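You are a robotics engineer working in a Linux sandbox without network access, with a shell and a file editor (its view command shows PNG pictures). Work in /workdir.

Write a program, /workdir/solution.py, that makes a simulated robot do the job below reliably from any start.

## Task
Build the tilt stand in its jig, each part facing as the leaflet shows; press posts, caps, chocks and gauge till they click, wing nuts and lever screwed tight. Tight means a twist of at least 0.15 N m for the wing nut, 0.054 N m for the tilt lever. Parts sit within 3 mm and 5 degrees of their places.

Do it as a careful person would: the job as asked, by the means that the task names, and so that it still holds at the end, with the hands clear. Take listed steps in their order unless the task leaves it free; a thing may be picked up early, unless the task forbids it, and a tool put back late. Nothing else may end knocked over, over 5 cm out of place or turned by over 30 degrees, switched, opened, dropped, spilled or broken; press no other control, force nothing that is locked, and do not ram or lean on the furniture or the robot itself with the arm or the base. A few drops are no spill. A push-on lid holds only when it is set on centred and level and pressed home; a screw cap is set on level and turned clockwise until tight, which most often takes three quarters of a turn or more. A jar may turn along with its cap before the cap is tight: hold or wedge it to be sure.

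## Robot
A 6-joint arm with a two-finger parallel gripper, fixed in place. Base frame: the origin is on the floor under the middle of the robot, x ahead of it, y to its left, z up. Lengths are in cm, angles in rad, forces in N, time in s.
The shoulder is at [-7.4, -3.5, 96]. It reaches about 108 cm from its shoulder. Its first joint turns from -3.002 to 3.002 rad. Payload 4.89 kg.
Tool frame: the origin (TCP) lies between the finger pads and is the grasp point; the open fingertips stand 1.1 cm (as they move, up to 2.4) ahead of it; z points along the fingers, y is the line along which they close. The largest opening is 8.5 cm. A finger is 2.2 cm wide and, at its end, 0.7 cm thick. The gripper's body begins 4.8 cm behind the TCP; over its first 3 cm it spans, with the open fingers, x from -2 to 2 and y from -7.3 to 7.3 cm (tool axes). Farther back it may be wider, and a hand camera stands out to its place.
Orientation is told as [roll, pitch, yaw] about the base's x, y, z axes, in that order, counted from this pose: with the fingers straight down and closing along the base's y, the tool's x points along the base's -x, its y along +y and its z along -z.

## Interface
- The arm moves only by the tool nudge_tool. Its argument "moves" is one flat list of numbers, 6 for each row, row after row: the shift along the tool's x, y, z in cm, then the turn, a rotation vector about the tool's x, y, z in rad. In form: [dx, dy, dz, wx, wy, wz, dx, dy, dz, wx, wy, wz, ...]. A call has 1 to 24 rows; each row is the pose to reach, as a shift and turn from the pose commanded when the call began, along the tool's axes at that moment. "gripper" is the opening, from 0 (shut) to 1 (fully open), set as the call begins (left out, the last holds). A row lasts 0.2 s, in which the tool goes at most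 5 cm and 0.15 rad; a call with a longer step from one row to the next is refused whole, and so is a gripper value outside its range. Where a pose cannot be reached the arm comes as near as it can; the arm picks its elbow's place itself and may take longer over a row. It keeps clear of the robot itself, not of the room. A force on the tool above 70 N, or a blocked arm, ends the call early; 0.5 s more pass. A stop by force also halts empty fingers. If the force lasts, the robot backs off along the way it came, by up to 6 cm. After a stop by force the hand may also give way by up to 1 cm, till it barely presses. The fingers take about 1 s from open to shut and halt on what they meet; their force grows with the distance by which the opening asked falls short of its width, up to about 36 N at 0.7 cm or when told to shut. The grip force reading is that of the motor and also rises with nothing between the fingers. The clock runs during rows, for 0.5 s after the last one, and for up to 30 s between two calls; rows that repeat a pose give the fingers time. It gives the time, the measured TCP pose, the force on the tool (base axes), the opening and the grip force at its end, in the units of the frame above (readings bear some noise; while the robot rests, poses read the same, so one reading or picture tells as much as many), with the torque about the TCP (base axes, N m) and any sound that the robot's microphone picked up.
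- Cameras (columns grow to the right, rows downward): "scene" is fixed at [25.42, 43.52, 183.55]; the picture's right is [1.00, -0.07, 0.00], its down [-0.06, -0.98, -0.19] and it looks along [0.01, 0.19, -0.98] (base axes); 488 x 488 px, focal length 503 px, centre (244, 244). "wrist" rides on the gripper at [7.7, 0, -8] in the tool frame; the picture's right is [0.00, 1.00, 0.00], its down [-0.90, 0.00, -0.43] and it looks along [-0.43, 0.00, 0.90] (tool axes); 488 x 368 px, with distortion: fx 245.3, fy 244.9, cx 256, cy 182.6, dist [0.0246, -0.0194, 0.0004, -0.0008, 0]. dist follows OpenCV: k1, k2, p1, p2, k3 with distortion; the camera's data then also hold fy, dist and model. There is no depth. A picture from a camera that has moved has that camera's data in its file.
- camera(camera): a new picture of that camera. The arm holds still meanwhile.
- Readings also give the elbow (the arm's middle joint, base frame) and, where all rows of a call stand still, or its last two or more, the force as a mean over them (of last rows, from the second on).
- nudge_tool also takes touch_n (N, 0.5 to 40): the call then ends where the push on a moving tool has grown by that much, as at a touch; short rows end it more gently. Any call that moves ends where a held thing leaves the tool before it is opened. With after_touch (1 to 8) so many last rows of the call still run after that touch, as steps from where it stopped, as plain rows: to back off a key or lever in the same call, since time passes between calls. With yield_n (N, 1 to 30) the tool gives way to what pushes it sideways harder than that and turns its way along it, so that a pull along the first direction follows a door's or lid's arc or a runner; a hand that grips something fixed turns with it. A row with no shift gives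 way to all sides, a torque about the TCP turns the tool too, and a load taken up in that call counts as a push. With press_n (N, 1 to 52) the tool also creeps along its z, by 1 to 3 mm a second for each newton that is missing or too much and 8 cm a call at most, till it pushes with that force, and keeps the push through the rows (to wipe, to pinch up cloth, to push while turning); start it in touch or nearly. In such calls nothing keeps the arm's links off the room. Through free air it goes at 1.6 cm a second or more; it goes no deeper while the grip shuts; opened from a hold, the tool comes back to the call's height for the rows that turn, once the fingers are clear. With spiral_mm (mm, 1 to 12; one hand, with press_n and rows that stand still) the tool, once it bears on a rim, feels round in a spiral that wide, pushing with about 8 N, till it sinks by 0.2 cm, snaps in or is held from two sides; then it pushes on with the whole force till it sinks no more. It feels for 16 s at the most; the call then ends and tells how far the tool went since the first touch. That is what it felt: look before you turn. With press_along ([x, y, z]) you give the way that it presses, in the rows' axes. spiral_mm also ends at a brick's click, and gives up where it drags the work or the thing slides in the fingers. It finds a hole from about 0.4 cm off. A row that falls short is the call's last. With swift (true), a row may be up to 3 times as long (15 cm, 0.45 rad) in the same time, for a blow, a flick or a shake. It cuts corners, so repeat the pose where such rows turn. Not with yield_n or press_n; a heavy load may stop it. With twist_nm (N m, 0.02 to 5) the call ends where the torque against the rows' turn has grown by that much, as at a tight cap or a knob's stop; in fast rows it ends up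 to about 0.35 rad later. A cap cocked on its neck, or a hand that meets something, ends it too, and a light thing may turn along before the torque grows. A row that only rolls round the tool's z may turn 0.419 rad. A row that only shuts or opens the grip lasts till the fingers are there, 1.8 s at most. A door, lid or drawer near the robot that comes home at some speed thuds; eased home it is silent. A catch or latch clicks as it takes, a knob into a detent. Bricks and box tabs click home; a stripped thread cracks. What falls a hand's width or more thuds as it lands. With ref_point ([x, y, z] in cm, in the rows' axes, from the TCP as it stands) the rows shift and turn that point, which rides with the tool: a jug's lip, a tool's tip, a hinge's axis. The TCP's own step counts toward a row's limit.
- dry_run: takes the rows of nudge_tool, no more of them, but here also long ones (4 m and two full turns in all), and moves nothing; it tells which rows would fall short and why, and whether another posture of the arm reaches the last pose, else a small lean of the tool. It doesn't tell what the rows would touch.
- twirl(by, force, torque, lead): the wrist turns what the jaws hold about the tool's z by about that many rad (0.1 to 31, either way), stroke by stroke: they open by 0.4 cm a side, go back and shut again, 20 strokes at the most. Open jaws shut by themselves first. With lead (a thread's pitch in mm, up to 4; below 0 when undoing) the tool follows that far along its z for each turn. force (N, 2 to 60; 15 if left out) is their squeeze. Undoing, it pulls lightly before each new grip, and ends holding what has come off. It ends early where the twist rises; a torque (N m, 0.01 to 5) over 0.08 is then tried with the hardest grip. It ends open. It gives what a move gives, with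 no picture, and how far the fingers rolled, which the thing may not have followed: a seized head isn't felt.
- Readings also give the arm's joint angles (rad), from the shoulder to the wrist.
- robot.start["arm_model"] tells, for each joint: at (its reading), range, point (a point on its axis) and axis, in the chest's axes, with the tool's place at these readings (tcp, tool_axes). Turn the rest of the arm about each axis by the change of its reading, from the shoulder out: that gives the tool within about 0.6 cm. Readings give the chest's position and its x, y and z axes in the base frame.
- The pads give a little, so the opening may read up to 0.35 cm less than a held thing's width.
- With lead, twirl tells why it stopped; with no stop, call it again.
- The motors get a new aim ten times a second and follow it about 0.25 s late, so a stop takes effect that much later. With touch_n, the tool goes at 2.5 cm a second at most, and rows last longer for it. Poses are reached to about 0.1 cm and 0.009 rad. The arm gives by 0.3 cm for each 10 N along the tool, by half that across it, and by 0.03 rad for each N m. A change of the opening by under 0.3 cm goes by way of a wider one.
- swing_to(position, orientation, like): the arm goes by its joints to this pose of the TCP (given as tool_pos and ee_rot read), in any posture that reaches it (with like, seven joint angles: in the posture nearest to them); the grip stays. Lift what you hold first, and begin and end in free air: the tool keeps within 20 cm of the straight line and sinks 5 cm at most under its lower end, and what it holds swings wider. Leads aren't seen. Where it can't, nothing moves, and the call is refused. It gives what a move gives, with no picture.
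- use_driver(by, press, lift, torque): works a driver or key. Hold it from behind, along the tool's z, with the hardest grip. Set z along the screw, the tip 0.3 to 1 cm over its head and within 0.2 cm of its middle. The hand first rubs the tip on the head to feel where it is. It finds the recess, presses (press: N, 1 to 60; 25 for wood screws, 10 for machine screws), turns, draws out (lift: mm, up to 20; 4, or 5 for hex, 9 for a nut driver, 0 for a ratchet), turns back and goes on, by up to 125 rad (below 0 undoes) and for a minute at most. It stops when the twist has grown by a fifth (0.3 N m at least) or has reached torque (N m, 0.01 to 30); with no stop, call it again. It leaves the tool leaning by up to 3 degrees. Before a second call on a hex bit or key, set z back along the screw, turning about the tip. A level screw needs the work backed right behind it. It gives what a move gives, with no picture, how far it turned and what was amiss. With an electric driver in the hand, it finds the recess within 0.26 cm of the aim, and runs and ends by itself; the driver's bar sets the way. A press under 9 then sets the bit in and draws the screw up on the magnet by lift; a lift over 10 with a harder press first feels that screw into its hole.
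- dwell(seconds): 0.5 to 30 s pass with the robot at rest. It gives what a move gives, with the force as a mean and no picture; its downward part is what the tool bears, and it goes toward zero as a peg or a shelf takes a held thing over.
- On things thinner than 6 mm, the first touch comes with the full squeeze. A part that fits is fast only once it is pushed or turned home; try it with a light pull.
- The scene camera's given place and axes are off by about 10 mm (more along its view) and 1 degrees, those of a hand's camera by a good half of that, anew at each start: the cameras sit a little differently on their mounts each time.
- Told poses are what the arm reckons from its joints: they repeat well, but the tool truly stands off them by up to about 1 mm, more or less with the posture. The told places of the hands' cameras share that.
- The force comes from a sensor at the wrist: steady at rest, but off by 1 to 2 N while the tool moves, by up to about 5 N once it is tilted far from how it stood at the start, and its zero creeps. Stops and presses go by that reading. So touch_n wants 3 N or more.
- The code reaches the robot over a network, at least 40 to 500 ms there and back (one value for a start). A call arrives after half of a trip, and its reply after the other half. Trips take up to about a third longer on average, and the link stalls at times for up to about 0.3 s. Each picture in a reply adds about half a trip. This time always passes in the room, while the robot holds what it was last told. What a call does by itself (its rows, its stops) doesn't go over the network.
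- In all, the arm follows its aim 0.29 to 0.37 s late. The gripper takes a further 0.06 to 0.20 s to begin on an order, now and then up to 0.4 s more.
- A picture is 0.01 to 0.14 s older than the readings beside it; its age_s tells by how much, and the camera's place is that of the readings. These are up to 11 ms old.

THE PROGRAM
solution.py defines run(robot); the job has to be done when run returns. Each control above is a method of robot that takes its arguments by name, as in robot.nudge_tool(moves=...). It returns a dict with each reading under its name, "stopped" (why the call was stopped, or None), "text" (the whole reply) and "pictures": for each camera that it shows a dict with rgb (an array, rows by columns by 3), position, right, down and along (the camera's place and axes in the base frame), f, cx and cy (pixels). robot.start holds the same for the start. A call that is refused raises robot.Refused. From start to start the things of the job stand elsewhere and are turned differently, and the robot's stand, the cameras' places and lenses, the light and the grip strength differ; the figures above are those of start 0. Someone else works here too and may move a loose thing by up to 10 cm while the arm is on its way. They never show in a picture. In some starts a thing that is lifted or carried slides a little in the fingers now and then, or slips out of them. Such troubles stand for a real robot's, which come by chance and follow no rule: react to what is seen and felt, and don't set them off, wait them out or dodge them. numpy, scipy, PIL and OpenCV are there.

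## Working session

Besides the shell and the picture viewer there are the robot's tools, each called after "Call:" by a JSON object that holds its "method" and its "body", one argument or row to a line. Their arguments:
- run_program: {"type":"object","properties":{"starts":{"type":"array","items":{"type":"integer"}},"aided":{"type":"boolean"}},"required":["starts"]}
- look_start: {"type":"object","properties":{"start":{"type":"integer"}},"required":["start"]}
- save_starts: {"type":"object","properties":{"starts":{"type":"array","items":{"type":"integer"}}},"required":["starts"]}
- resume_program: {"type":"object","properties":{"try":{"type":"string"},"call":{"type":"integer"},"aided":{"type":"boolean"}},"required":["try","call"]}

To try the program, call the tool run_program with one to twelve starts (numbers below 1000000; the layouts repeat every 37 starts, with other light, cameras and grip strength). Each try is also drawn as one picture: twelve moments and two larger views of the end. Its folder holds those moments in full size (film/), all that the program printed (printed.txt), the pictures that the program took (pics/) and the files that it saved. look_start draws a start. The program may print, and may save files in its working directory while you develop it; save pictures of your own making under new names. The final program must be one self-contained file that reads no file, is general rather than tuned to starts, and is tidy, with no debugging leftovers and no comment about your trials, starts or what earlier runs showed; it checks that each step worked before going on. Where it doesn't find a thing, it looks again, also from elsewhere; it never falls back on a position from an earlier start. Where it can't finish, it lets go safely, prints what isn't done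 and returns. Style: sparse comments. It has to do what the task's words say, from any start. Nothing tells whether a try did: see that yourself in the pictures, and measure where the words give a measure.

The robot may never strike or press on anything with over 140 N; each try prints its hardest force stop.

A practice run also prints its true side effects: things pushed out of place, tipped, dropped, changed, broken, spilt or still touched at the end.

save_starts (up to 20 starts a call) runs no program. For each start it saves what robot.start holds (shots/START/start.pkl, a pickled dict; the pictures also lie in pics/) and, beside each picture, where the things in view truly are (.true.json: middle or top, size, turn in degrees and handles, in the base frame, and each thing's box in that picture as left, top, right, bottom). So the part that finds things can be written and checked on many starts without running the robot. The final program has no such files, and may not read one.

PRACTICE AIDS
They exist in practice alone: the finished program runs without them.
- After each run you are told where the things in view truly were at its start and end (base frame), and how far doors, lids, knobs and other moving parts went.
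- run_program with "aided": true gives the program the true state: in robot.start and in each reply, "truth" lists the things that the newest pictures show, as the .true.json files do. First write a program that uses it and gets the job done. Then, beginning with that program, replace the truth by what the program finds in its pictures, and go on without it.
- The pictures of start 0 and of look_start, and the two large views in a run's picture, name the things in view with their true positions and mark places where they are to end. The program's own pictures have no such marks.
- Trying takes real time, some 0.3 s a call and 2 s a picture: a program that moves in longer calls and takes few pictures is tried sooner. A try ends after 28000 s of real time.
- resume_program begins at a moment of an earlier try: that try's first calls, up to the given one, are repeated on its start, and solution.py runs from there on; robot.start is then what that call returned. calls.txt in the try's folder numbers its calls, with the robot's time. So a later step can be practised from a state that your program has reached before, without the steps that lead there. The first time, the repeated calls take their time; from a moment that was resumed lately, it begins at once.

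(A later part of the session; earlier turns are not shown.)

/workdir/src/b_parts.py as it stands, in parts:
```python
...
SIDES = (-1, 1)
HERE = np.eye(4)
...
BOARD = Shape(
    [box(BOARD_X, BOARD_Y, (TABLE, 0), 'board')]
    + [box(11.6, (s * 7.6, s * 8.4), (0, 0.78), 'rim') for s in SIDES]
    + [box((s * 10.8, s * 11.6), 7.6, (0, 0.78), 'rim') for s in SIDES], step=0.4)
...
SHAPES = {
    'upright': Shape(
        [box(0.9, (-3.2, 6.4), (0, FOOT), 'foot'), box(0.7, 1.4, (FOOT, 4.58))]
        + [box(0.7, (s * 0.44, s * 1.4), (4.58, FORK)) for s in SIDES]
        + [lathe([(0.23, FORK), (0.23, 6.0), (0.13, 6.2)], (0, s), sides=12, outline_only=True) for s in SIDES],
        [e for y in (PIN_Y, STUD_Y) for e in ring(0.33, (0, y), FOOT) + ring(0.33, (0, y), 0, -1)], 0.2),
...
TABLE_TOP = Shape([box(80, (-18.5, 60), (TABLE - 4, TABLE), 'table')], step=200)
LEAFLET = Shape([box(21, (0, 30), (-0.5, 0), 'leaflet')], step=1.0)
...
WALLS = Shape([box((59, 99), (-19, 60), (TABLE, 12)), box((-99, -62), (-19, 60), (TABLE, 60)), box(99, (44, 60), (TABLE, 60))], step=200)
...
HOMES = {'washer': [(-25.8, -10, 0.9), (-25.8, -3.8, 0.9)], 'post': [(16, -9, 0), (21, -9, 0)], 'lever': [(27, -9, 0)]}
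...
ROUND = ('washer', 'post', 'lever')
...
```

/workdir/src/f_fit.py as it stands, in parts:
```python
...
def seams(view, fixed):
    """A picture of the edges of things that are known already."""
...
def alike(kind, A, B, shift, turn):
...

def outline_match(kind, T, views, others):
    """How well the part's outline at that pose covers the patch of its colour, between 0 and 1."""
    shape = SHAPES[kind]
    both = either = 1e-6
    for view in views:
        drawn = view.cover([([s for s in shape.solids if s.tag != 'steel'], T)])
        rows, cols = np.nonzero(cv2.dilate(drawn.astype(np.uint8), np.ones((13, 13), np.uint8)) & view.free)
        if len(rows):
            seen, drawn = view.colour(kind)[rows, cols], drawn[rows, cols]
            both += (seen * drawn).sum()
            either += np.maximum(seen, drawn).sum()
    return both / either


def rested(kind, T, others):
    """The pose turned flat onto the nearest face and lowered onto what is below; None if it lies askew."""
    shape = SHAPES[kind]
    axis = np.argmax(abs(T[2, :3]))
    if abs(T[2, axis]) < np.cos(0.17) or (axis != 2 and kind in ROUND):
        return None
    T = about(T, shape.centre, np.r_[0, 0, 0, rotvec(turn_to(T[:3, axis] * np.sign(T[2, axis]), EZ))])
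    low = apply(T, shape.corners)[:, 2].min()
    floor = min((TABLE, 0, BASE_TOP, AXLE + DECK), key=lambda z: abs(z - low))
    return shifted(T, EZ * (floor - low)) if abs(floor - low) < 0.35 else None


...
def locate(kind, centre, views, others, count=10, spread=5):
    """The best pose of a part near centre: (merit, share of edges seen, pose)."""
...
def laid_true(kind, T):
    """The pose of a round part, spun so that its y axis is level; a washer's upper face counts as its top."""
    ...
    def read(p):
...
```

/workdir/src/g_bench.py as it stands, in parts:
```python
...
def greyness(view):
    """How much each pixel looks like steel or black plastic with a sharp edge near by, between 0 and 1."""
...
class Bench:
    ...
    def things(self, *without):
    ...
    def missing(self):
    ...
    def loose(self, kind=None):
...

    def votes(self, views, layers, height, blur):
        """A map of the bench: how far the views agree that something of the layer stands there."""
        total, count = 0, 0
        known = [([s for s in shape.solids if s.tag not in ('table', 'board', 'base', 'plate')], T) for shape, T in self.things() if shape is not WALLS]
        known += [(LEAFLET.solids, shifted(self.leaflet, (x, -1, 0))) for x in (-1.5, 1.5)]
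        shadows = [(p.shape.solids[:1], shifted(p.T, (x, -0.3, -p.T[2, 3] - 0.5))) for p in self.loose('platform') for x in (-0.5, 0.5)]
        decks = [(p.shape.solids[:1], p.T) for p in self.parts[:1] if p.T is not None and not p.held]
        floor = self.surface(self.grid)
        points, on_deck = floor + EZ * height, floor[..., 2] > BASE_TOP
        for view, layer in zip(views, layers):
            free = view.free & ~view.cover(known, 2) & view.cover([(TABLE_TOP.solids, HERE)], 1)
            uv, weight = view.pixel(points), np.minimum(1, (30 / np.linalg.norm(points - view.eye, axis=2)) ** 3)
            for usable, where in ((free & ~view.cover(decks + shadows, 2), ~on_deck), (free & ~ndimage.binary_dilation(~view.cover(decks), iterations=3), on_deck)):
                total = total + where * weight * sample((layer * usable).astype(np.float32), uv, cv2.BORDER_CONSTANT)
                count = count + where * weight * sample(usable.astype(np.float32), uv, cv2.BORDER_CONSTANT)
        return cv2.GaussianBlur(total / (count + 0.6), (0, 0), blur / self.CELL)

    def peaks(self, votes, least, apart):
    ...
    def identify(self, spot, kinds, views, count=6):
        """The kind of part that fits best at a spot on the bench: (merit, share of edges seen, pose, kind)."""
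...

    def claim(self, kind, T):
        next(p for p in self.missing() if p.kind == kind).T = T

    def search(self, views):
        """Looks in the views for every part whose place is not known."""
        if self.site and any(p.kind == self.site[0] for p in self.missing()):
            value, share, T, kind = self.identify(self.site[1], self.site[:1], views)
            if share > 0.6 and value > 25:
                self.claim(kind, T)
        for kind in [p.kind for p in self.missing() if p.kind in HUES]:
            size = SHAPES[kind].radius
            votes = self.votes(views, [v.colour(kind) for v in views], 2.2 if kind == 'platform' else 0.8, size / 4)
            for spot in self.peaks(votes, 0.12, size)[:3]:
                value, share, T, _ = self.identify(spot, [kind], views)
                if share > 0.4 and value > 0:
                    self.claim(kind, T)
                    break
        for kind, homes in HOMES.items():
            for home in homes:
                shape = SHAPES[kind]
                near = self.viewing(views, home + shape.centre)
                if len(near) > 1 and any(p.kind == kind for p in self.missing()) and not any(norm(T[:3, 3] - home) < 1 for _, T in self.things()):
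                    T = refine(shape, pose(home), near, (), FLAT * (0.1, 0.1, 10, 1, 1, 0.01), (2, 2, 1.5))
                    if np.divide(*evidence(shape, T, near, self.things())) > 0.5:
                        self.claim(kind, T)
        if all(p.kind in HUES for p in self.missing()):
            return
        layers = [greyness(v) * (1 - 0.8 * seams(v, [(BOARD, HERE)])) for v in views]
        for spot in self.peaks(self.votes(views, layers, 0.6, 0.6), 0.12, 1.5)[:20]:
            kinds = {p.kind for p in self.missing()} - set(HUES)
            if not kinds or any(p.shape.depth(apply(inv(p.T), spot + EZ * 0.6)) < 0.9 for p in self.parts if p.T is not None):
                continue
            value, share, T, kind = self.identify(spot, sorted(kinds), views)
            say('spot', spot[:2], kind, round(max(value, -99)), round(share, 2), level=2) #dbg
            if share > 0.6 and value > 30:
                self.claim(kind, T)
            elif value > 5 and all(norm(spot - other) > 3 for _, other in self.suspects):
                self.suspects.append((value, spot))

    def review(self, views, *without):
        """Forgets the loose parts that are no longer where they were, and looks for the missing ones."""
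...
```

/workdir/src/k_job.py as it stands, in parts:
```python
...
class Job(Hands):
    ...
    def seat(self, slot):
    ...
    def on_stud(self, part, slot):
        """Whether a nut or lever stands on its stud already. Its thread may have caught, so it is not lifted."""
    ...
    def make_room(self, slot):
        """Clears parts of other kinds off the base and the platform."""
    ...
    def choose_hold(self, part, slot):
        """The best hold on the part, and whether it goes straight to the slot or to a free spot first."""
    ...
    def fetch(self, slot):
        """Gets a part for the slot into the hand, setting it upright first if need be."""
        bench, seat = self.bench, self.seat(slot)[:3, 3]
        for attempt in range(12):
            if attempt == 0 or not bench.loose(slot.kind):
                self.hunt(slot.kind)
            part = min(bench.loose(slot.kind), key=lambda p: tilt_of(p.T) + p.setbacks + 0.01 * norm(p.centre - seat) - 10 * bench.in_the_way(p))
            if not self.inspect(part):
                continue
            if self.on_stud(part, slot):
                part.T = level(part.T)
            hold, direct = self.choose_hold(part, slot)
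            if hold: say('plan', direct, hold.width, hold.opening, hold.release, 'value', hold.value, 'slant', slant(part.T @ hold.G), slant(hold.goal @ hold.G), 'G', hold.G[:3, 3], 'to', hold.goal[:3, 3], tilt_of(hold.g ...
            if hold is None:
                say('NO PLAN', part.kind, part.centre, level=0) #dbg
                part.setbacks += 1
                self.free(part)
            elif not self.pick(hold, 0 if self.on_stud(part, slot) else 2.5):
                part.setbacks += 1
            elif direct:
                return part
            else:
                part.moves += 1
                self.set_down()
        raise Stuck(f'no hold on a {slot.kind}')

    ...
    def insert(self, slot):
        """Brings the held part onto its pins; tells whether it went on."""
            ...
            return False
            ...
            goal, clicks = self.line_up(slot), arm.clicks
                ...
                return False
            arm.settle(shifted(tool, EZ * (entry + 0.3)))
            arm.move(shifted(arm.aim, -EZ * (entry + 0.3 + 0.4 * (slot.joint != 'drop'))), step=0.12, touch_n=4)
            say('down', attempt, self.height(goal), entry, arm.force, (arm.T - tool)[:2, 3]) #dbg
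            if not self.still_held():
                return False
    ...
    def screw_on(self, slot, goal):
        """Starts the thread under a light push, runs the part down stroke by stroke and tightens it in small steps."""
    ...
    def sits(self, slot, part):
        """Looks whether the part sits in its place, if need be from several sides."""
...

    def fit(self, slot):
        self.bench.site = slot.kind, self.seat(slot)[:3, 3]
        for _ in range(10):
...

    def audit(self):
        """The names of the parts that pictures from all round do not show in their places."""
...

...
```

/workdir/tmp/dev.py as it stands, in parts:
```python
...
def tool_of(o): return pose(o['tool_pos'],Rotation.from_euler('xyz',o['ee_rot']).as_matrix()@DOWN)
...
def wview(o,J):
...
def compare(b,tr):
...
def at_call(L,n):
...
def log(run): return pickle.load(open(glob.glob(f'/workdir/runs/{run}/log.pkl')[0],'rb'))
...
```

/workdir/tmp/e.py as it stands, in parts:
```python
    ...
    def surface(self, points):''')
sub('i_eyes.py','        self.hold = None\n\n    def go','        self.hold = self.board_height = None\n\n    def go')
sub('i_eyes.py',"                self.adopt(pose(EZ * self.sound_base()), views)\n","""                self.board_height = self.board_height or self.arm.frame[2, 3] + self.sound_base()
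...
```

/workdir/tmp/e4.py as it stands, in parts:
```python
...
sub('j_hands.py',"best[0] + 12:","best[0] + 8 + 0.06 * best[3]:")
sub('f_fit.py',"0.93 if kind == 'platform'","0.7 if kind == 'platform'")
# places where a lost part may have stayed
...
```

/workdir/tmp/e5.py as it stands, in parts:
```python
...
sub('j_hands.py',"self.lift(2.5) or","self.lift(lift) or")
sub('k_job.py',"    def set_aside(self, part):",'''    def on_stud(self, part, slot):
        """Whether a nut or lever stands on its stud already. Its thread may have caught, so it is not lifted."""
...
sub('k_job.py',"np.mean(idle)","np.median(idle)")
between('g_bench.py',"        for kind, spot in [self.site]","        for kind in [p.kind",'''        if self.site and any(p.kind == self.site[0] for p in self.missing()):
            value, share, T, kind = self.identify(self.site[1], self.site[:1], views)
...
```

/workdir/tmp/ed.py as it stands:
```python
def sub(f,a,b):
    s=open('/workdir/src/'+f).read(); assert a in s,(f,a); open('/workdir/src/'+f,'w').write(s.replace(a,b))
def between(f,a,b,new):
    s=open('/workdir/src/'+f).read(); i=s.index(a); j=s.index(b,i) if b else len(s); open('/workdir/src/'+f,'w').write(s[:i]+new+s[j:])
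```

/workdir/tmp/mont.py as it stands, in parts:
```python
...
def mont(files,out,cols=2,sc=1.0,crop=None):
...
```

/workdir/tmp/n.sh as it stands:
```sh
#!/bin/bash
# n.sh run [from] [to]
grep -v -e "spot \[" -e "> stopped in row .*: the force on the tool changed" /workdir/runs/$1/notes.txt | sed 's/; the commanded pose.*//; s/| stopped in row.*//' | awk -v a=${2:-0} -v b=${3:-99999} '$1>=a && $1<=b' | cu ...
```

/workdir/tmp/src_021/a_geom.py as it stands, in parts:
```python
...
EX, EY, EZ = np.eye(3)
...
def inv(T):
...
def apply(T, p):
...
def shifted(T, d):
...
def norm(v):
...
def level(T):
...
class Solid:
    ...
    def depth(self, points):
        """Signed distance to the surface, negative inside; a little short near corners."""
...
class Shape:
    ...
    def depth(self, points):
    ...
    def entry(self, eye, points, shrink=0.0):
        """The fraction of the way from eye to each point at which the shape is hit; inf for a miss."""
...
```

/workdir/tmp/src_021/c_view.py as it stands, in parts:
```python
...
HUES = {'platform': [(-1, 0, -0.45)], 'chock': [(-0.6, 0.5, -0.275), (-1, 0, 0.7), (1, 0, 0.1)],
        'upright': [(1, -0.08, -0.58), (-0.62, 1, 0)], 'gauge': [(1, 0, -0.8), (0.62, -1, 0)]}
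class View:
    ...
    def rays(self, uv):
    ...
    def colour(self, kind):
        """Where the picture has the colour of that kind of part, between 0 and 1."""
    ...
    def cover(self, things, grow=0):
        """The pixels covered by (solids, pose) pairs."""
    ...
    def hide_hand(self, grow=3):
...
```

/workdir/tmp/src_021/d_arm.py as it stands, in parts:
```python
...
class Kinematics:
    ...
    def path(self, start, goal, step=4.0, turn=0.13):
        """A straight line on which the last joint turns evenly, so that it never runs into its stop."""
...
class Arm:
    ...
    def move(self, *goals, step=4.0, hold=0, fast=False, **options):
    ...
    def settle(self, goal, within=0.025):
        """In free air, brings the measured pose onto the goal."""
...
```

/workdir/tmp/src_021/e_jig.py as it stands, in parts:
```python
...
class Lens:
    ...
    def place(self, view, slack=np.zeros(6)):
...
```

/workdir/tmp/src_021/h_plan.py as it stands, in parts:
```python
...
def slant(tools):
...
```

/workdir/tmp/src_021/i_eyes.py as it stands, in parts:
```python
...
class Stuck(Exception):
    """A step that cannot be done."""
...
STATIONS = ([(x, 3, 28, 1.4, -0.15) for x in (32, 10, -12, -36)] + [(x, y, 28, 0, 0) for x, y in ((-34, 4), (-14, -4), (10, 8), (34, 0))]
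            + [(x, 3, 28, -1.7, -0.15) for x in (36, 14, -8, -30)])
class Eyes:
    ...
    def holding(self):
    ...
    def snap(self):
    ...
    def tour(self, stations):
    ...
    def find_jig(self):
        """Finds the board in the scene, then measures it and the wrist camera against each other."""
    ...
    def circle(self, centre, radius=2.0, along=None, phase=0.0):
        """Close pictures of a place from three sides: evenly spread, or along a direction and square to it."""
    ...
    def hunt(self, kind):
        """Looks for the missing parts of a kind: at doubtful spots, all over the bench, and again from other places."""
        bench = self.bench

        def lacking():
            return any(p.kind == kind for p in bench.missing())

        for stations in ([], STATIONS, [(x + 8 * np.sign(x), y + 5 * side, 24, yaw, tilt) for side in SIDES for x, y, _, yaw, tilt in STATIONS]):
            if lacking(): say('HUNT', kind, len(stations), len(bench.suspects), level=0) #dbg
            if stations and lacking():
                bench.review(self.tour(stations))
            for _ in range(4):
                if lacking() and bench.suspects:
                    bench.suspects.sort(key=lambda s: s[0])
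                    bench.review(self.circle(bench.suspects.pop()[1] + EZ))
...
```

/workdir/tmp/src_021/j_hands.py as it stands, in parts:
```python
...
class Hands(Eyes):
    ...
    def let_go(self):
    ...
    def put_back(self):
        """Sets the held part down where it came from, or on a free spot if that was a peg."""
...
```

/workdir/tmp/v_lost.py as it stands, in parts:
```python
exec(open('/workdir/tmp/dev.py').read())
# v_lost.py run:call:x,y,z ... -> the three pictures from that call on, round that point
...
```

View /workdir/tmp/o.png

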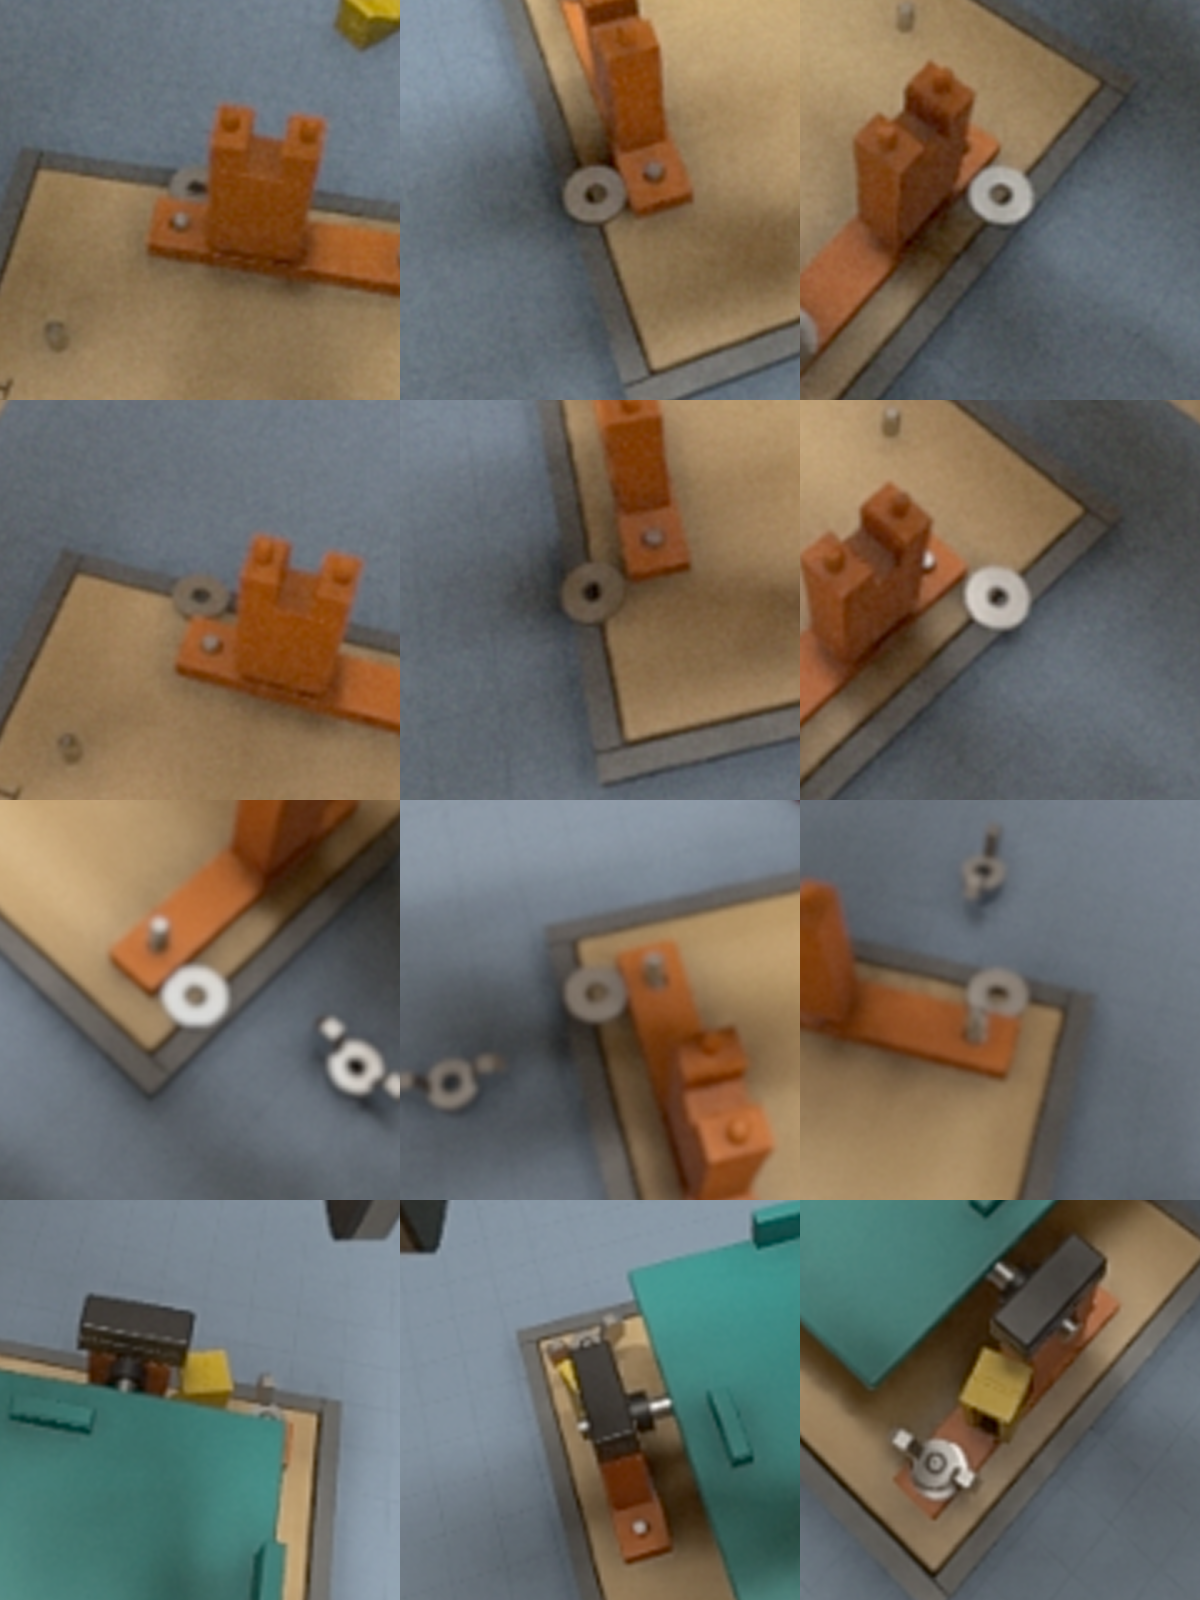

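```bash
cd /workdir && cat > tmp/t_lost.py <<'E'
exec(open('/workdir/tmp/dev.py').read())
say=lambda *a,level=1: print('   ',*map(fmt,a))
ims=[]
for a in sys.argv[1:]:
    run,n,p=a.split(':'); L=log(run); n=int(n); p=np.array(eval(p),float)
    calls=[o['_n'] for t,o in L if t.startswith('cam') and o['_n']>=n][:3]
    V=[at_call(L,c).snap() for c in calls]; j=at_call(L,calls[0]); b=j.bench
    kind=b.missing()[0].kind
    if kind in HUES: votes=b.votes(V,[v.colour(kind) for v in V],0.8,SHAPES[kind].radius/4)
    else: votes=b.votes(V,[greyness(v)*(1-0.8*seams(v,[(BOARD,HERE)])) for v in V],0.6,0.6)
    pk=b.peaks(votes,0.05,1.5); i=np.linalg.norm(pk-p,axis=1).argmin()
    print(a,kind,'peak',i,pk[i],votes[int((pk[i][1]+18.5)*4),int((pk[i][0]+52)*4)])
    ims.append(cv2.resize(np.clip(votes[::-1,100:320]*500,0,255).astype(np.uint8),None,fx=2.5,fy=2.5)[...,None].repeat(3,2))
    t=time.time(); b.search(V); print('  search',[(q.kind,q.centre) for q in b.parts if q.kind==kind and q.T is not None and not q.fitted],time.time()-t)
    for q in b.loose(kind):
        if norm(q.centre-p)<1.5: q.T=None
    v,s,T=locate(kind,p,V,b.things()); print('  locate',v,s,apply(T,SHAPES[kind].centre))
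    part=b.missing()[0]; part.T=laid_true(kind,T) if kind in ROUND else T
    slot=next(s for s in j.slots if s.part is None); h,d=j.choose_hold(part,slot); print('  plan',h and (d,h.value,h.G[:3,3],slant(part.T@h.G)))
mont(ims,'/workdir/tmp/o.png',2)
E
python3 tmp/t_lost.py "022_start106:162:(-10.6,-2.1,0.9)" "022_start108:193:(-10.8,-3.3,1)" "022_start110:196:(-10.5,5.4,1)" "022_start109:563:(-9,2.5,3.4)" | grep -v spot
```

```text
022_start106:162:(-10.6,-2.1,0.9) washer peak 6 [-10.25  -2.     0.8 ] 0.1716274339654293
  search [] 1.3980860710144043
  locate 44.93022295413783 0.8076687679849374 [-10.681  -2.127   0.951]
  plan (True, np.float64(-4.853940509793828), array([ 0.8  , -0.   ,  2.519]), np.float64(2.724040273142077e-05))
022_start108:193:(-10.8,-3.3,1) washer peak 5 [-10.25  -3.     0.8 ] 0.1426293007964323
  search [] 1.6433038711547852
  locate 54.42865758708133 0.805160032263617 [-10.849  -3.244   0.95 ]
  plan (True, np.float64(-3.9350090051595568), array([ 0.346, -0.2  ,  2.519]), np.float64(5.2861093824185794e-05))
022_start110:196:(-10.5,5.4,1) washer peak 5 [-10.25   5.5    0.8 ] 0.1531156099848204
  search [('washer', array([-25.818, -10.023,   1.092]))] 0.38182735443115234
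  locate 51.225888047007494 0.8706292834535205 [-10.506   5.472   1.06 ]
  plan (True, np.float64(-5.025523689545167), array([-0.484,  0.   ,  2.602]), np.float64(0.056011265980760075))
022_start109:563:(-9,2.5,3.4) chock peak 1 [-7.25  1.75  0.8 ] 0.06956384557411253
  search [('chock', array([-10.03 , -15.324,  -0.999]))] 0.04166436195373535
  locate 2.1554328845883575 0.8004410637547225 [-9.016  2.503  3.379]
  plan (False, np.float64(-4.1551180322099555), array([ 0.   ,  1.832, -1.232]), np.float64(0.7949166789434011))
```

View /workdir/tmp/o.png

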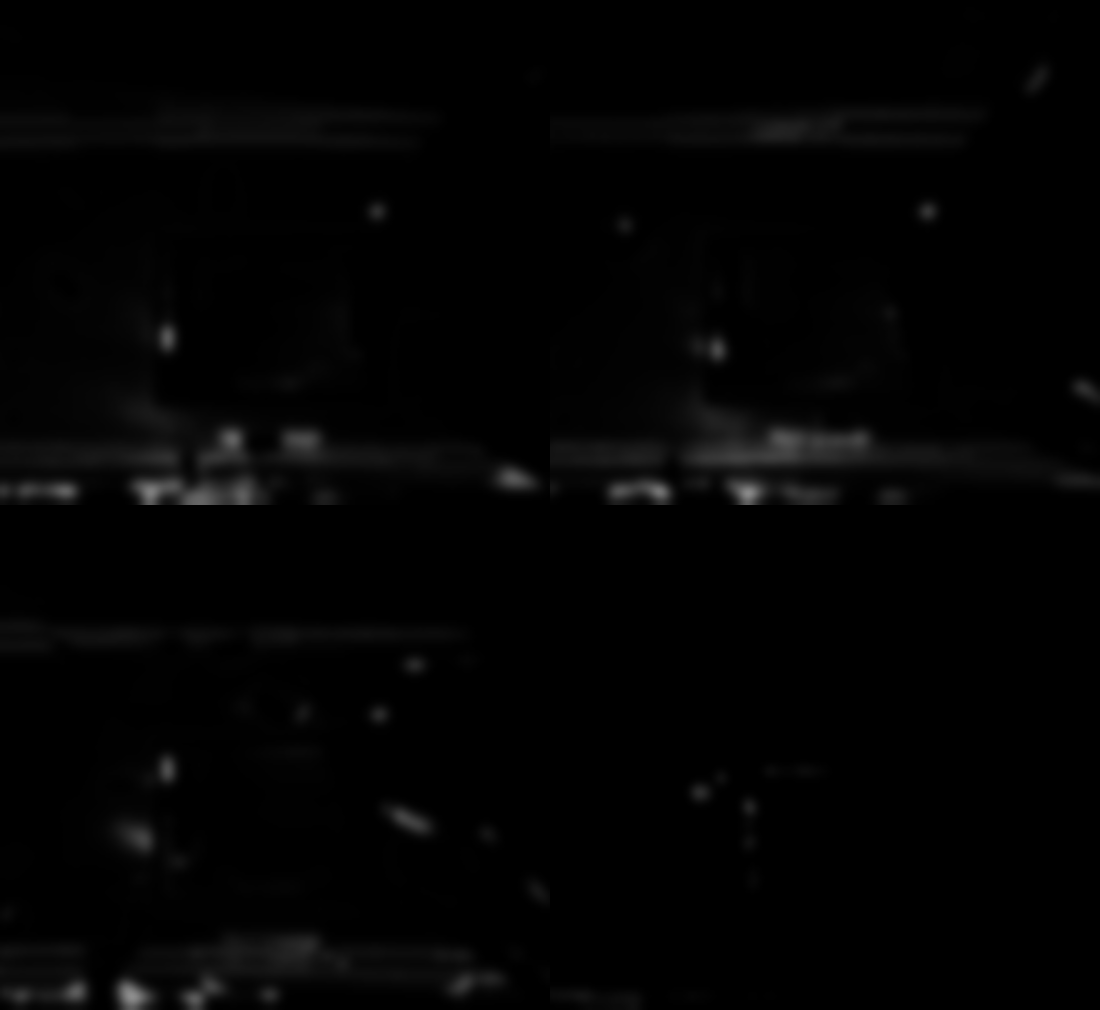

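```bash
cd /workdir && ls tmp/*.py | tr '\n' ' '; nproc; cat > tmp/t_survey.py <<'E'
import os; os.environ['OMP_NUM_THREADS']='1'; os.environ['OPENBLAS_NUM_THREADS']='1'
exec(open('/workdir/tmp/dev.py').read())
cv2.setNumThreads(1)
from multiprocessing import Pool
def one(run):
    L=log(run); C=[o for t,o in L if t.startswith('cam') and 'wrist' in o['pictures']]
    k=next(i for i,o in enumerate(C) if any(p[0] is not None for p in o['_state']['parts']))
    j=at_call(L,C[k]['_n']); b=j.bench; J=j.arm.frame
    for p in b.parts: p.T=None
    V=[]
    for o in C[:k]:
        v=wview(o,J); j.lens.place(v); v.hide_hand(); V.append(v)
    t=time.time(); b.search(V)
    tr=[(x['name'].split()[-1],apply(inv(J),x['centre']),x.get('tilt',0)) for x in C[k-1]['truth']+C[0]['truth']+C[k//2]['truth']+L[0][1]['truth']+[x for o in C[:k] for x in o['truth']] if x['name'].split()[-1] in SHAPES]
    u=[]
    for x in tr:
        if not any(x[0]==y[0] and norm(x[1]-y[1])<1 for y in u): u.append(x)
    b.suspects=[s for _,s in b.suspects]
    return run,round(time.time()-t,1),[c for c in compare(b,u) if c[:4] in('MISS','FALS')]
if __name__=='__main__':
    runs=sorted(os.path.basename(p) for a in sys.argv[1:] for p in glob.glob(f'/workdir/runs/{a}*'))
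    with Pool(os.cpu_count()) as P: R=P.map(one,runs,1)
    for r in R:
        if r[2]: print(*r)
    print(len(R),'runs, mean s',np.mean([r[1] for r in R]),'faults',sum(len(r[2]) for r in R))
E
time python3 tmp/t_survey.py 019 021 022
```

```text
tmp/check.py tmp/dev.py tmp/dev_old.py tmp/downs.py tmp/e.py tmp/e1.py tmp/e2.py tmp/e3.py tmp/e4.py tmp/e5.py tmp/e6.py tmp/e7.py tmp/e8.py tmp/ed.py tmp/lay.py tmp/mk_face.py tmp/mk_feel.py tmp/mk_res.py tmp/mont.py tmp/pfit.py tmp/plat.py tmp/screws.py tmp/shapes0.py tmp/snaps.py tmp/stat.py tmp/t.py tmp/t1.py tmp/t2.py tmp/t3.py tmp/t4.py tmp/t5.py tmp/t_face.py tmp/t_feel.py tmp/t_feel2.py tmp/t_feel3.py tmp/t_loc.py tmp/t_lost.py tmp/t_plan.py tmp/t_plan_old.py tmp/v_feel.py tmp/v_lost.py 2
019_start6 15.3 ['MISS lever[ 16.8 -16.    1.6]t0 sus2.8']
021_start36 15.1 ['MISS nut[-9.8 17.6  0.8]t0 sus22.7']
022_start110 14.3 ['MISS cap[-16.6 -14.5  -0. ]t43 sus0.8']
022_start111 12.3 ['MISS gauge[ -4.7 -15.1  -0.4]t0 sus1.4']
36 runs, mean s 11.636111111111113 faults 4
real	3m33.131s
user	6m47.804s
sys	0m10.025s
```

```bash
cd /workdir && python3 - <<'E'
exec(open('tmp/ed.py').read())
between('f_fit.py','def outline_match','def rested','''def outline_match(kind, T, views, others):
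    """How well the part's outline at that pose covers the patch of its colour, between 0 and 1."""
    shape = SHAPES[kind]
    both = either = 1e-6
    for view in views:
        drawn = view.cover([([s for s in shape.solids if s.tag != 'steel'], T)])
        rows, cols = np.nonzero(cv2.dilate(drawn.astype(np.uint8), np.ones((13, 13), np.uint8)) & view.free)
        if len(rows):
            seen, drawn = view.colour(kind)[rows, cols], drawn[rows, cols]
            both += (seen * drawn).sum()
            either += np.maximum(seen, drawn).sum()
            # what another part hides need not show the colour
            bare = np.c_[cols, rows][drawn & (seen < 0.5)][::5]
            if len(bare):
                ends = view.eye + view.rays(bare) * (norm(apply(T, shape.centre) - view.eye) - shape.radius / 2)
                hidden = [other.entry(apply(inv(To), view.eye), apply(inv(To), ends)) < 1 for other, To in others if other in SHAPES.values()]
                either -= 4 * np.any(hidden, 0).sum()
    return both / max(either, both)


''')
sub('g_bench.py','''    def votes(self, views, layers, height, blur):
        """A map of the bench: how far the views agree that something of the layer stands there."""
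        total, count = 0, 0
        known = [([s for s in shape.solids if s.tag not in ('table', 'board', 'base', 'plate')], T) for shape, T in self.things() if shape is not WALLS]
        known += [(LEAFLET.solids, shifted(self.leaflet, (x, -1, 0))) for x in (-1.5, 1.5)]
''','''    def votes(self, views, layers, height, blur, kind=None):
        """A map of the bench: how far the views agree that something of the layer stands there."""
        total, count = 0, 0
        known = [([s for s in shape.solids if s.tag not in ('table', 'board', 'base', 'plate')], T) for shape, T in self.things() if shape is not WALLS]
        sheet = [(LEAFLET.solids, shifted(self.leaflet, (x, -1, 0))) for x in (-1.5, 1.5)]
        same_hue = [(p.shape.solids, p.T) for p in self.parts if p.T is not None and (p.kind == kind or {p.kind, kind} == {'upright', 'gauge'})]
''')
sub('g_bench.py','''            free = view.free & ~view.cover(known, 2) & view.cover([(TABLE_TOP.solids, HERE)], 1)
''','''            unexplained = ~view.cover(known, 2) | bool(kind) & (layer > 0.8) & ~view.cover(same_hue, 4)
            free = view.free & unexplained & ~view.cover(sheet, 2) & view.cover([(TABLE_TOP.solids, HERE)], 1)
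''')
between('g_bench.py','''    def claim(self''','''        for kind, homes in HOMES''','''    def claim(self, kind, T):
        centre = apply(T, SHAPES[kind].centre)
        if all(norm(p.centre - centre) > 0.6 for p in self.parts if p.T is not None and not p.held):
            next(p for p in self.missing() if p.kind == kind).T = T

    def lacks(self, kind):
        return any(p.kind == kind for p in self.missing())

    def search_by_colour(self, kind, views):
        size = SHAPES[kind].radius
        for height in (2.2, 7.0) if kind == 'platform' else (0.8, 2.8):
            votes = self.votes(views, [v.colour(kind) for v in views], height, size / 4, kind)
            for spot in self.peaks(votes, 0.12, size)[:3]:
                value, share, T, _ = self.identify(spot + EZ * (height > 2.5) * (height - 1), [kind], views)
                if share > 0.4 and value > 0:
                    return self.claim(kind, T)

    def search(self, views):
        """Looks in the views for every part whose place is not known."""
        if self.site and self.lacks(self.site[0]):
            value, share, T, kind = self.identify(self.site[1], self.site[:1], views)
            if share > 0.6 and value > 25:
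                self.claim(kind, T)
        for kind in [p.kind for p in self.missing() if p.kind in HUES]:
            self.search_by_colour(kind, views)
''')
sub('g_bench.py','''len(near) > 1 and any(p.kind == kind for p in self.missing()) and not any''','''len(near) > 1 and self.lacks(kind) and not any''')
sub('g_bench.py','''            if not kinds or any(p.shape.depth(apply(inv(p.T), spot + EZ * 0.6)) < 0.9 for p in self.parts if p.T is not None):
''','''            known = [(p, 0.2 if p.fitted and p.kind in HUES else 0.9) for p in self.parts if p.T is not None]
            if not kinds or any(p.shape.depth(apply(inv(p.T), spot + EZ * 0.6)) < margin for p, margin in known):
''')
between('i_eyes.py','''        bench = self.bench

        def lacking''',None,'''        bench = self.bench
        for stations in ([], STATIONS, [(x + 8 * np.sign(x), y + 5 * side, 24, yaw, tilt) for side in SIDES for x, y, _, yaw, tilt in STATIONS]):
            if bench.lacks(kind): say('HUNT', kind, len(stations), len(bench.suspects), level=0) #dbg
            if stations and bench.lacks(kind):
                bench.review(self.tour(stations))
            for _ in range(4):
                if bench.lacks(kind) and bench.suspects:
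                    bench.suspects.sort(key=lambda s: s[0])
                    bench.review(self.circle(bench.suspects.pop()[1] + EZ))
        if not bench.loose(kind):
            raise Stuck(f'no {kind} is found')
''')
E
python3 tmp/t_lost.py "022_start106:162:(-10.6,-2.1,0.9)" "022_start108:193:(-10.8,-3.3,1)" "022_start110:196:(-10.5,5.4,1)" "022_start109:563:(-9,2.5,3.4)" | grep -v spot;  time python3 tmp/t_survey.py 019 021 022
```

```text
022_start106:162:(-10.6,-2.1,0.9) washer peak 6 [-10.25  -2.     0.8 ] 0.1716274339654293
  search [('washer', array([-10.682,  -2.126,   0.951]))] 1.1413707733154297
  locate 44.93022295413783 0.8076687679849374 [-10.681  -2.127   0.951]
  plan (True, np.float64(-4.853940509793828), array([ 0.8  , -0.   ,  2.519]), np.float64(2.724040273142077e-05))
022_start108:193:(-10.8,-3.3,1) washer peak 5 [-10.25  -3.     0.8 ] 0.1426293007964323
  search [('washer', array([-10.853,  -3.226,   1.052]))] 0.8164422512054443
  locate 54.42865758708133 0.805160032263617 [-10.849  -3.244   0.95 ]
  plan (True, np.float64(-3.9350090051595568), array([ 0.346, -0.2  ,  2.519]), np.float64(5.2861093824185794e-05))
022_start110:196:(-10.5,5.4,1) washer peak 5 [-10.25   5.5    0.8 ] 0.1531156099848204
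  search [('washer', array([-25.818, -10.023,   1.092])), ('washer', array([-10.506,   5.473,   1.067]))] 0.3252737522125244
  locate 51.225888047007494 0.8706292834535205 [-10.506   5.472   1.06 ]
  plan (True, np.float64(-5.025523689545167), array([-0.484,  0.   ,  2.602]), np.float64(0.056011265980760075))
022_start109:563:(-9,2.5,3.4) chock peak 1 [-7.25  1.75  0.8 ] 0.06956384557411253
  search [('chock', array([-8.841,  2.627,  3.533])), ('chock', array([-10.03 , -15.324,  -0.999]))] 0.9156551361083984
  locate 15.77068549068197 0.8004410637547225 [-9.016  2.503  3.379]
  plan (False, np.float64(-4.1551180322099555), array([ 0.   ,  1.832, -1.232]), np.float64(0.7949166789434011))
019_start6 14.9 ['MISS lever[ 16.8 -16.    1.6]t0 sus2.8']
021_start36 14.4 ['MISS nut[-9.8 17.6  0.8]t0 sus22.7']
022_start110 13.7 ['MISS cap[-16.6 -14.5  -0. ]t43 sus0.8']
022_start111 12.4 ['MISS gauge[ -4.7 -15.1  -0.4]t0 sus1.4']
36 runs, mean s 11.294444444444444 faults 4
real	3m27.634s
user	6m35.017s
sys	0m10.021s
```

```bash
cd /workdir && cat > tmp/trk.py <<'E'
exec(open('/workdir/tmp/dev.py').read())
run,kind,a,b=sys.argv[1],sys.argv[2],int(sys.argv[3]),int(sys.argv[4])
L=log(run); J=[o for t,o in L if t.startswith('cam')][-1]['_state']['frame']
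for t,o in L[1:]:
    if a<=o['_n']<=b:
        r=o if 'tool_pos' in o else o['_last']; T=inv(J)@tool_of(r)
        xs=[x for x in o.get('truth',[]) if kind in x['name']]
        xs.sort(key=lambda x:norm(apply(inv(J),x['centre'])-T[:3,3]))
        kw={k:v for k,v in o.get('_kw',{}).items() if k!='moves'}
        print(o['_n'],t[:5],f"t{r['clock']:.0f}",T[:3,3].round(2),'op',r['opening'],'gf',r['gripper_force'],'F',(np.array(r['force'])@J[:3,:3]).round(1),*( (apply(inv(T),apply(inv(J),xs[0]['centre'])).round(2),xs[0].get('tilt')) if xs else ()),kw,(o.get('stopped') or '')[:40])
E
python3 tmp/trk.py 022_start110 washer 175 196
```

```text
175 cam: t280 [-11.6    2.21   6.89] op 3.04 gf 0.1 F [-0.4 -0.6  0.7] [ 0.36 -0.02  5.94] 173 {} 
176 nudge t282 [-11.51   2.23   6.35] op 3.04 gf 0.0 F [-0.1 -0.6 -0.6] [0.28 0.06 5.4 ] 173 {} 
177 nudge t284 [-11.49   2.26   3.41] op 3.04 gf 0.1 F [-0.8 -0.6  0.6] [0.32 0.08 2.46] 173 {'touch_n': 5} 
178 nudge t285 [-11.5    2.25   3.41] op 3.04 gf 0.0 F [-0.8 -0.7  0.3] [0.33 0.04 2.46] 173 {} 
179 nudge t286 [-11.52   2.25   3.32] op 3.04 gf 0.0 F [-0.4 -0.7 -0.1] [0.36 0.06 2.37] 173 {} 
180 nudge t287 [-11.53   2.24   3.32] op 3.04 gf 0.1 F [-0.1 -0.9  0.4] [0.36 0.05 2.37] 173 {} 
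181 nudge t288 [-11.42   2.23   3.42] op 3.04 gf 0.0 F [-0.   0.1  0.5] [0.25 0.04 2.46] 173 {} 
182 nudge t290 [-11.42   2.23   3.42] op 2.34 gf 0.1 F [ 0.1 -0.1  0.6] [0.25 0.04 2.46] 173 {'gripper': 0.2823529411764706} 
183 nudge t292 [-11.4    2.24   3.26] op 2.34 gf 0.1 F [-0.3 -0.4  0.5] [0.24 0.05 2.3 ] 175 {'touch_n': 3} stopped in row 6: the force on the tool 
184 nudge t293 [-11.41   2.23   3.25] op 2.34 gf 0.7 F [-0.8  0.1  4.6] [0.24 0.05 2.29] 175 {'press_n': 3, 'press_along': [-0.01699918117845912, -0.004999256689102315, 0.9998430053122435]} 
185 nudge t294 [-11.4    2.25   3.27] op 1.78 gf 6.5 F [-0.8 -1.6  5.5] [0.23 0.07 2.31] 174 {'gripper': 0.18823529411764706} 
186 nudge t295 [-11.39   2.28   3.28] op 1.78 gf 35.4 F [0.1 0.3 4.2] [0.29 0.02 2.33] 174 {'gripper': 0.0} 
187 nudge t297 [-11.43   2.23   5.58] op 1.78 gf 34.5 F [-0.3 -0.4 -0.4] [0.27 0.03 2.33] 174 {'touch_n': 15} 
188 nudge t302 [-8.8   5.24  6.39] op 1.78 gf 33.7 F [-0.4 -0.3 -0.2] [0.34 0.07 2.3 ] 176 {} 
189 cam: t302 [-8.8   5.24  6.39] op 1.78 gf 33.7 F [-0.4 -0.3 -0.2] [0.34 0.07 2.3 ] 176 {} 
190 nudge t304 [-8.85  5.25  5.67] op 1.78 gf 33.7 F [-0.5 -0.8  0. ] [0.29 0.01 2.29] 177 {} 
191 nudge t305 [-8.79  5.31  5.68] op 0.0 gf 24.2 F [-0.6 -0.4 -0.2] [1.28 1.57 4.6 ] 180 {} stopped in row 2: the held thing left th
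192 nudge t306 [-8.79  5.31  5.68] op 0.0 gf 29.1 F [-0.8 -0.4  0.3] [1.28 1.57 4.6 ] 180 {} 
193 nudge t307 [-8.81  5.23  5.68] op 0.0 gf 29.0 F [-0.7 -0.6 -0.2] [1.24 1.57 4.6 ] 180 {} 
194 nudge t309 [-8.81  5.28  5.37] op 0.0 gf 29.2 F [-0.7 -0.6 -0.1] [1.24 1.56 4.29] 180 {'touch_n': 4} stopped in row 6: the force on the tool 
195 dwell t311 [-8.81  5.28  5.37] op 0.0 gf 29.1 F [-0.6 -0.8 -0.2] [1.24 1.56 4.29] 180 {'seconds': 1.0} 
196 nudge t312 [-8.83  5.23 14.02] op 0.0 gf 28.5 F [-0.6 -0.4 -0.6] [ 2.3   1.54 12.87] 180 {} 
```

```bash
cd /workdir && W=150 tmp/n.sh 022_start103 125 200; echo;  W=150 tmp/n.sh 022_start101 130 230; echo; W=150 tmp/n.sh 022_start111 700 790
```

```text
125 t238 INJECT washer [-8.839 5.268 6.084]
129 t244 LOST washer 0 [-8.924 5.268 10.094]
142 t266 inspect washer 66 0.82 inf [-8.777 5.143 1.816] 0.007
142 t266 NO PLAN washer [-8.777 5.143 1.816]
148 t277 inspect washer 59 0.76 inf [-8.776 5.146 1.797] 0.03
148 t277 NO PLAN washer [-8.776 5.146 1.797]
154 t288 inspect washer 61 0.78 inf [-8.796 5.141 1.828] 0.036
154 t288 NO PLAN washer [-8.796 5.141 1.828]
160 t300 inspect washer 63 0.79 inf [-8.767 5.138 1.838] 0.019
160 t300 plan False 1.8 3 3 value -4.113 slant 0.019 0 G [0 0 2.519] to [-18 -6 0] 0
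162 t305 last look [-0.029 -0.005 0.005 0 0.001 0.001] 38 48
173 t323 grip washer 1.8 1.81 -0.008 0.208 [1.676 0.375 4.47]
176 t328 feel 33 0.81 [-0.031 -0.056 0.03 0 0.001 0]
178 t332 set down 0.092 [0.354 0.354 1]
186 t346 inspect washer 72 0.81 inf [-25.789 -9.994 1.03] 0.006
186 t346 plan True 1.8 3 3 value -2.048 slant 0.006 0 G [0 0 2.129] to [-8.85 5.2 2.22] 0
188 t350 last look [-0.02 -0.016 0.002 -0 -0 0.001] 47 53
192 t357 grip washer 1.8 1.81 0.014 0.027 [0.686 0.106 0.81]
195 t363 feel 37 0.86 [-0.057 -0.012 0.002 0.001 -0.002 0]
195 t363 host [-0.052 -0.049 0.026 -0 0 -0.001] 218 252
200 t372 down 0 0.017 0.73 [0.283 -0.283 1.1] [0.012 -0.021]

130 t249 INJECT washer [-4.907 -0.881 12.424]
134 t256 LOST washer 0 [5.576 3.694 16.254]
147 t279 inspect washer 55 0.78 inf [-5.251 -0.187 1.045] 0.025
147 t279 plan True 1.8 3 3 value -3.523 slant 0.025 0 G [0 0 2.519] to [8.85 5.2 2.22] 0
149 t281 last look [-0.019 -0.03 0.009 0 0 -0] 41 50
160 t299    > stopped in row 1: the held thing left the tool
160 t299 grip washer 1.8 0 0.006 0.11 [-1.096 0.262 6.62]
161 t301 pick failed [-0.005 0.048 -0.12 0.001 0.005 0] [-0.099 -0.141 -0.41]
168 t311 inspect washer 18 0.56 inf [-5.116 -0.903 0.791] 0.671
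174 t322 inspect washer 111 0.77 inf [-5.174 -1.038 1.044] 0.111
174 t322 plan True 1.8 3 3 value -4.345 slant 0.065 0.131 G [-0.076 -0.044 2.55] to [8.85 5.2 2.22] 0
176 t328 last look [-0.013 -0.009 0.01 -0 0.001 -0.001] 28 39
187 t346 grip washer 1.8 0 0.038 0.057 [-1.763 -2.735 9.04]
188 t348 pick failed [0.041 0.053 -0.132 -0.001 0.001 -0.006] [-0.021 -0.304 -0.05]
196 t360 inspect washer 48 0.66 inf [-4.756 -0.424 0.951] 0
196 t360 plan True 1.8 3 3 value -3.613 slant 0 0 G [0 0 2.519] to [8.85 5.2 2.22] 0
198 t365 last look [-0.037 0.01 0.015 0.001 0.001 -0] 39 51
205 t378 grip washer 1.8 1.76 0.002 0.082 [-1.012 -1.802 7.63]
208 t384 feel 26 0.72 [0.018 -0.025 0.024 0.003 0.003 -0]
208 t384 host [0.022 0.033 0.064 -0 -0 -0.001] 110 124
213 t393 down 0 0.004 0.73 [-0.212 -0.353 -0.2] [0.021 0.029]
216 t396 SITS right washer [0.04 0.018 0.103 0.001 0.001 -0] 38 51
222 t408 inspect nut 114 0.79 inf [-31.978 2.408 0.949] 0
222 t408 plan True 0.4 2.6 2.6 value -0.231 slant 0 0 G [-0 0 3.599] to [-8.85 5.2 1.97] 0
224 t412 last look [0.029 -0.002 0 0.001 0 -0] 63 77

700 t1249 SITS gauge [0.03 -0.009 0.075 0 0.001 0.004] 69 92
706 t1259 inspect lever 76 0.63 inf [37.394 -1.477 -0.861] 1.49
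706 t1259 plan False 2.22 3.42 3.42 value -3.097 slant 0.212 0.212 G [1.796 -0 5.767] to [-19.239 -5.144 0.669] 1.49
708 t1263 last look [0.004 0.024 0.017 -0.001 -0 0] 73 110
717 t1276 grip lever 2.22 2.2 0.011 -0.071 [0.02 0.09 0.69]
719 t1280    > stopped in row 7: the held thing left the tool
720 t1282 LOST lever 0 [34.486 -0.532 15.643]
727 t1292 HUNT lever 0 2
739 t1312 inspect lever 78 0.64 inf [39.426 -0.525 -0.831] 1.469
739 t1312 plan False 2.22 3.42 3.42 value -4.913 slant 0.232 0.232 G [1.759 -0 5.368] to [-18.714 -3.296 0.647] 1.469
741 t1316 last look [-0.007 -0.019 0.004 -0.006 0.001 -0] 64 115
747 t1325 grip lever 2.22 2.23 0.012 0.013 [-0.19 0.41 0.69]
750 t1332 feel 58 0.75 [0.028 0.013 -0.018 0.001 -0.006 0]
752 t1336 set down -0.047 [-0.6 0.5 1]
760 t1349 inspect lever 69 0.6 inf [-17.748 -0.024 0.992] 1.483
766 t1358 inspect lever 131 0.59 inf [-17.741 -0.023 0.953] 1.474
766 t1358 plan False 2.22 3.42 3.42 value -0.935 slant 0.558 0.916 G [1.57 -0 6.805] to [-18 0 0] 0
768 t1364 last look [-0.002 0.033 -0.025 0.003 -0 0] 63 93
773 t1372 grip lever 2.22 2.23 0.025 -0.015 [-0.09 -0.38 0.57]
776 t1378 feel 53 0.76 [-0.099 -0.015 -0 -0 0.014 -0]
778 t1382 set down 0.026 [0.3 -0.2 1.2]
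786 t1395 inspect lever 97 0.8 inf [-18.006 -0.021 3.389] 0
786 t1395 plan True 2.22 3.42 3.42 value -0.054 slant 0 0.004 G [0 0 7.242] to [10.658 -0.064 6.471] 0.004
788 t1400 last look [-0.015 0.017 -0.011 -0.001 0.001 0.001] 63 72
```

```bash
cd /workdir && python3 - <<'E'
exec(open('tmp/ed.py').read())
sub('k_job.py','''        """Gets a part for the slot into the hand, setting it upright first if need be."""''','''        """Gets a part for the slot into the hand, setting it upright first if need be; one that lies in its place stays there."""''')
sub('k_job.py','''            if self.on_stud(part, slot):
                part.T = level(part.T)
''','''            if slot.joint in ('set', 'drop') and alike(part.kind, part.T, self.seat(slot), 0.2, 0.05):
                say('IN PLACE', part.kind, level=0) #dbg
                return part
            if self.on_stud(part, slot):
                part.T = level(part.T)
''')
sub('k_job.py','''            arm.settle(shifted(tool, EZ * (entry + 0.3)))
            arm.move(shifted(arm.aim, -EZ * (entry + 0.3 + 0.4 * (slot.joint != 'drop'))), step=0.12, touch_n=4)
''','''            arm.settle(shifted(tool, EZ * (entry + 0.3)))
            if self.holding():
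                arm.move(shifted(arm.aim, -EZ * (entry + 0.3 + 0.4 * (slot.joint != 'drop'))), step=0.12, touch_n=4)
''')
between('k_job.py','''    def fit(self, slot):''','''    def audit''','''    def put_on(self, slot, part):
        """One try at fitting the held part; tells whether it is in its place with the hand off it."""
        clicks = self.arm.clicks
        try:
            home = self.screw_on(slot, self.hold.goal) if self.on_stud(part, slot) else self.insert(slot)
        except Shifted:
            say('SHIFTED', level=0) #dbg
            self.put_back()
            self.find_jig()
            return False
        if home:
            self.let_go()
            # what has clicked or come tight is fast, and pulling at it would lift the stand
            return self.sits(slot, part) or slot.joint == 'screw' or slot.joint == 'snap' and self.arm.clicks > clicks
        if self.hold:
            say('PUT BACK', slot.name, level=0) #dbg
            self.put_back()
            self.bench.review(self.circle(self.seat(slot)[:3, 3], 7))
        return False

    def fit(self, slot):
        self.bench.site = slot.kind, self.seat(slot)[:3, 3]
        for _ in range(10):
            self.make_room(slot)
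            part = self.fetch(slot)
            if not part.held or self.put_on(slot, part):
                slot.part, part.fitted = part, True
                return
            part.setbacks += 1
        raise Stuck(f'the {slot.name} does not go on')

''')
E
sed -i 's/odds=dict(.*/odds=dict(upright=0.15,washer=0.2,nut=0.2,post=0.25,platform=0.3,cap=0.25,chock=0.3,gauge=0.5,lever=0.7)/' src/y_inj.py; ./build.sh src/y_inj.py
```

```text
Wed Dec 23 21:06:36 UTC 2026
```

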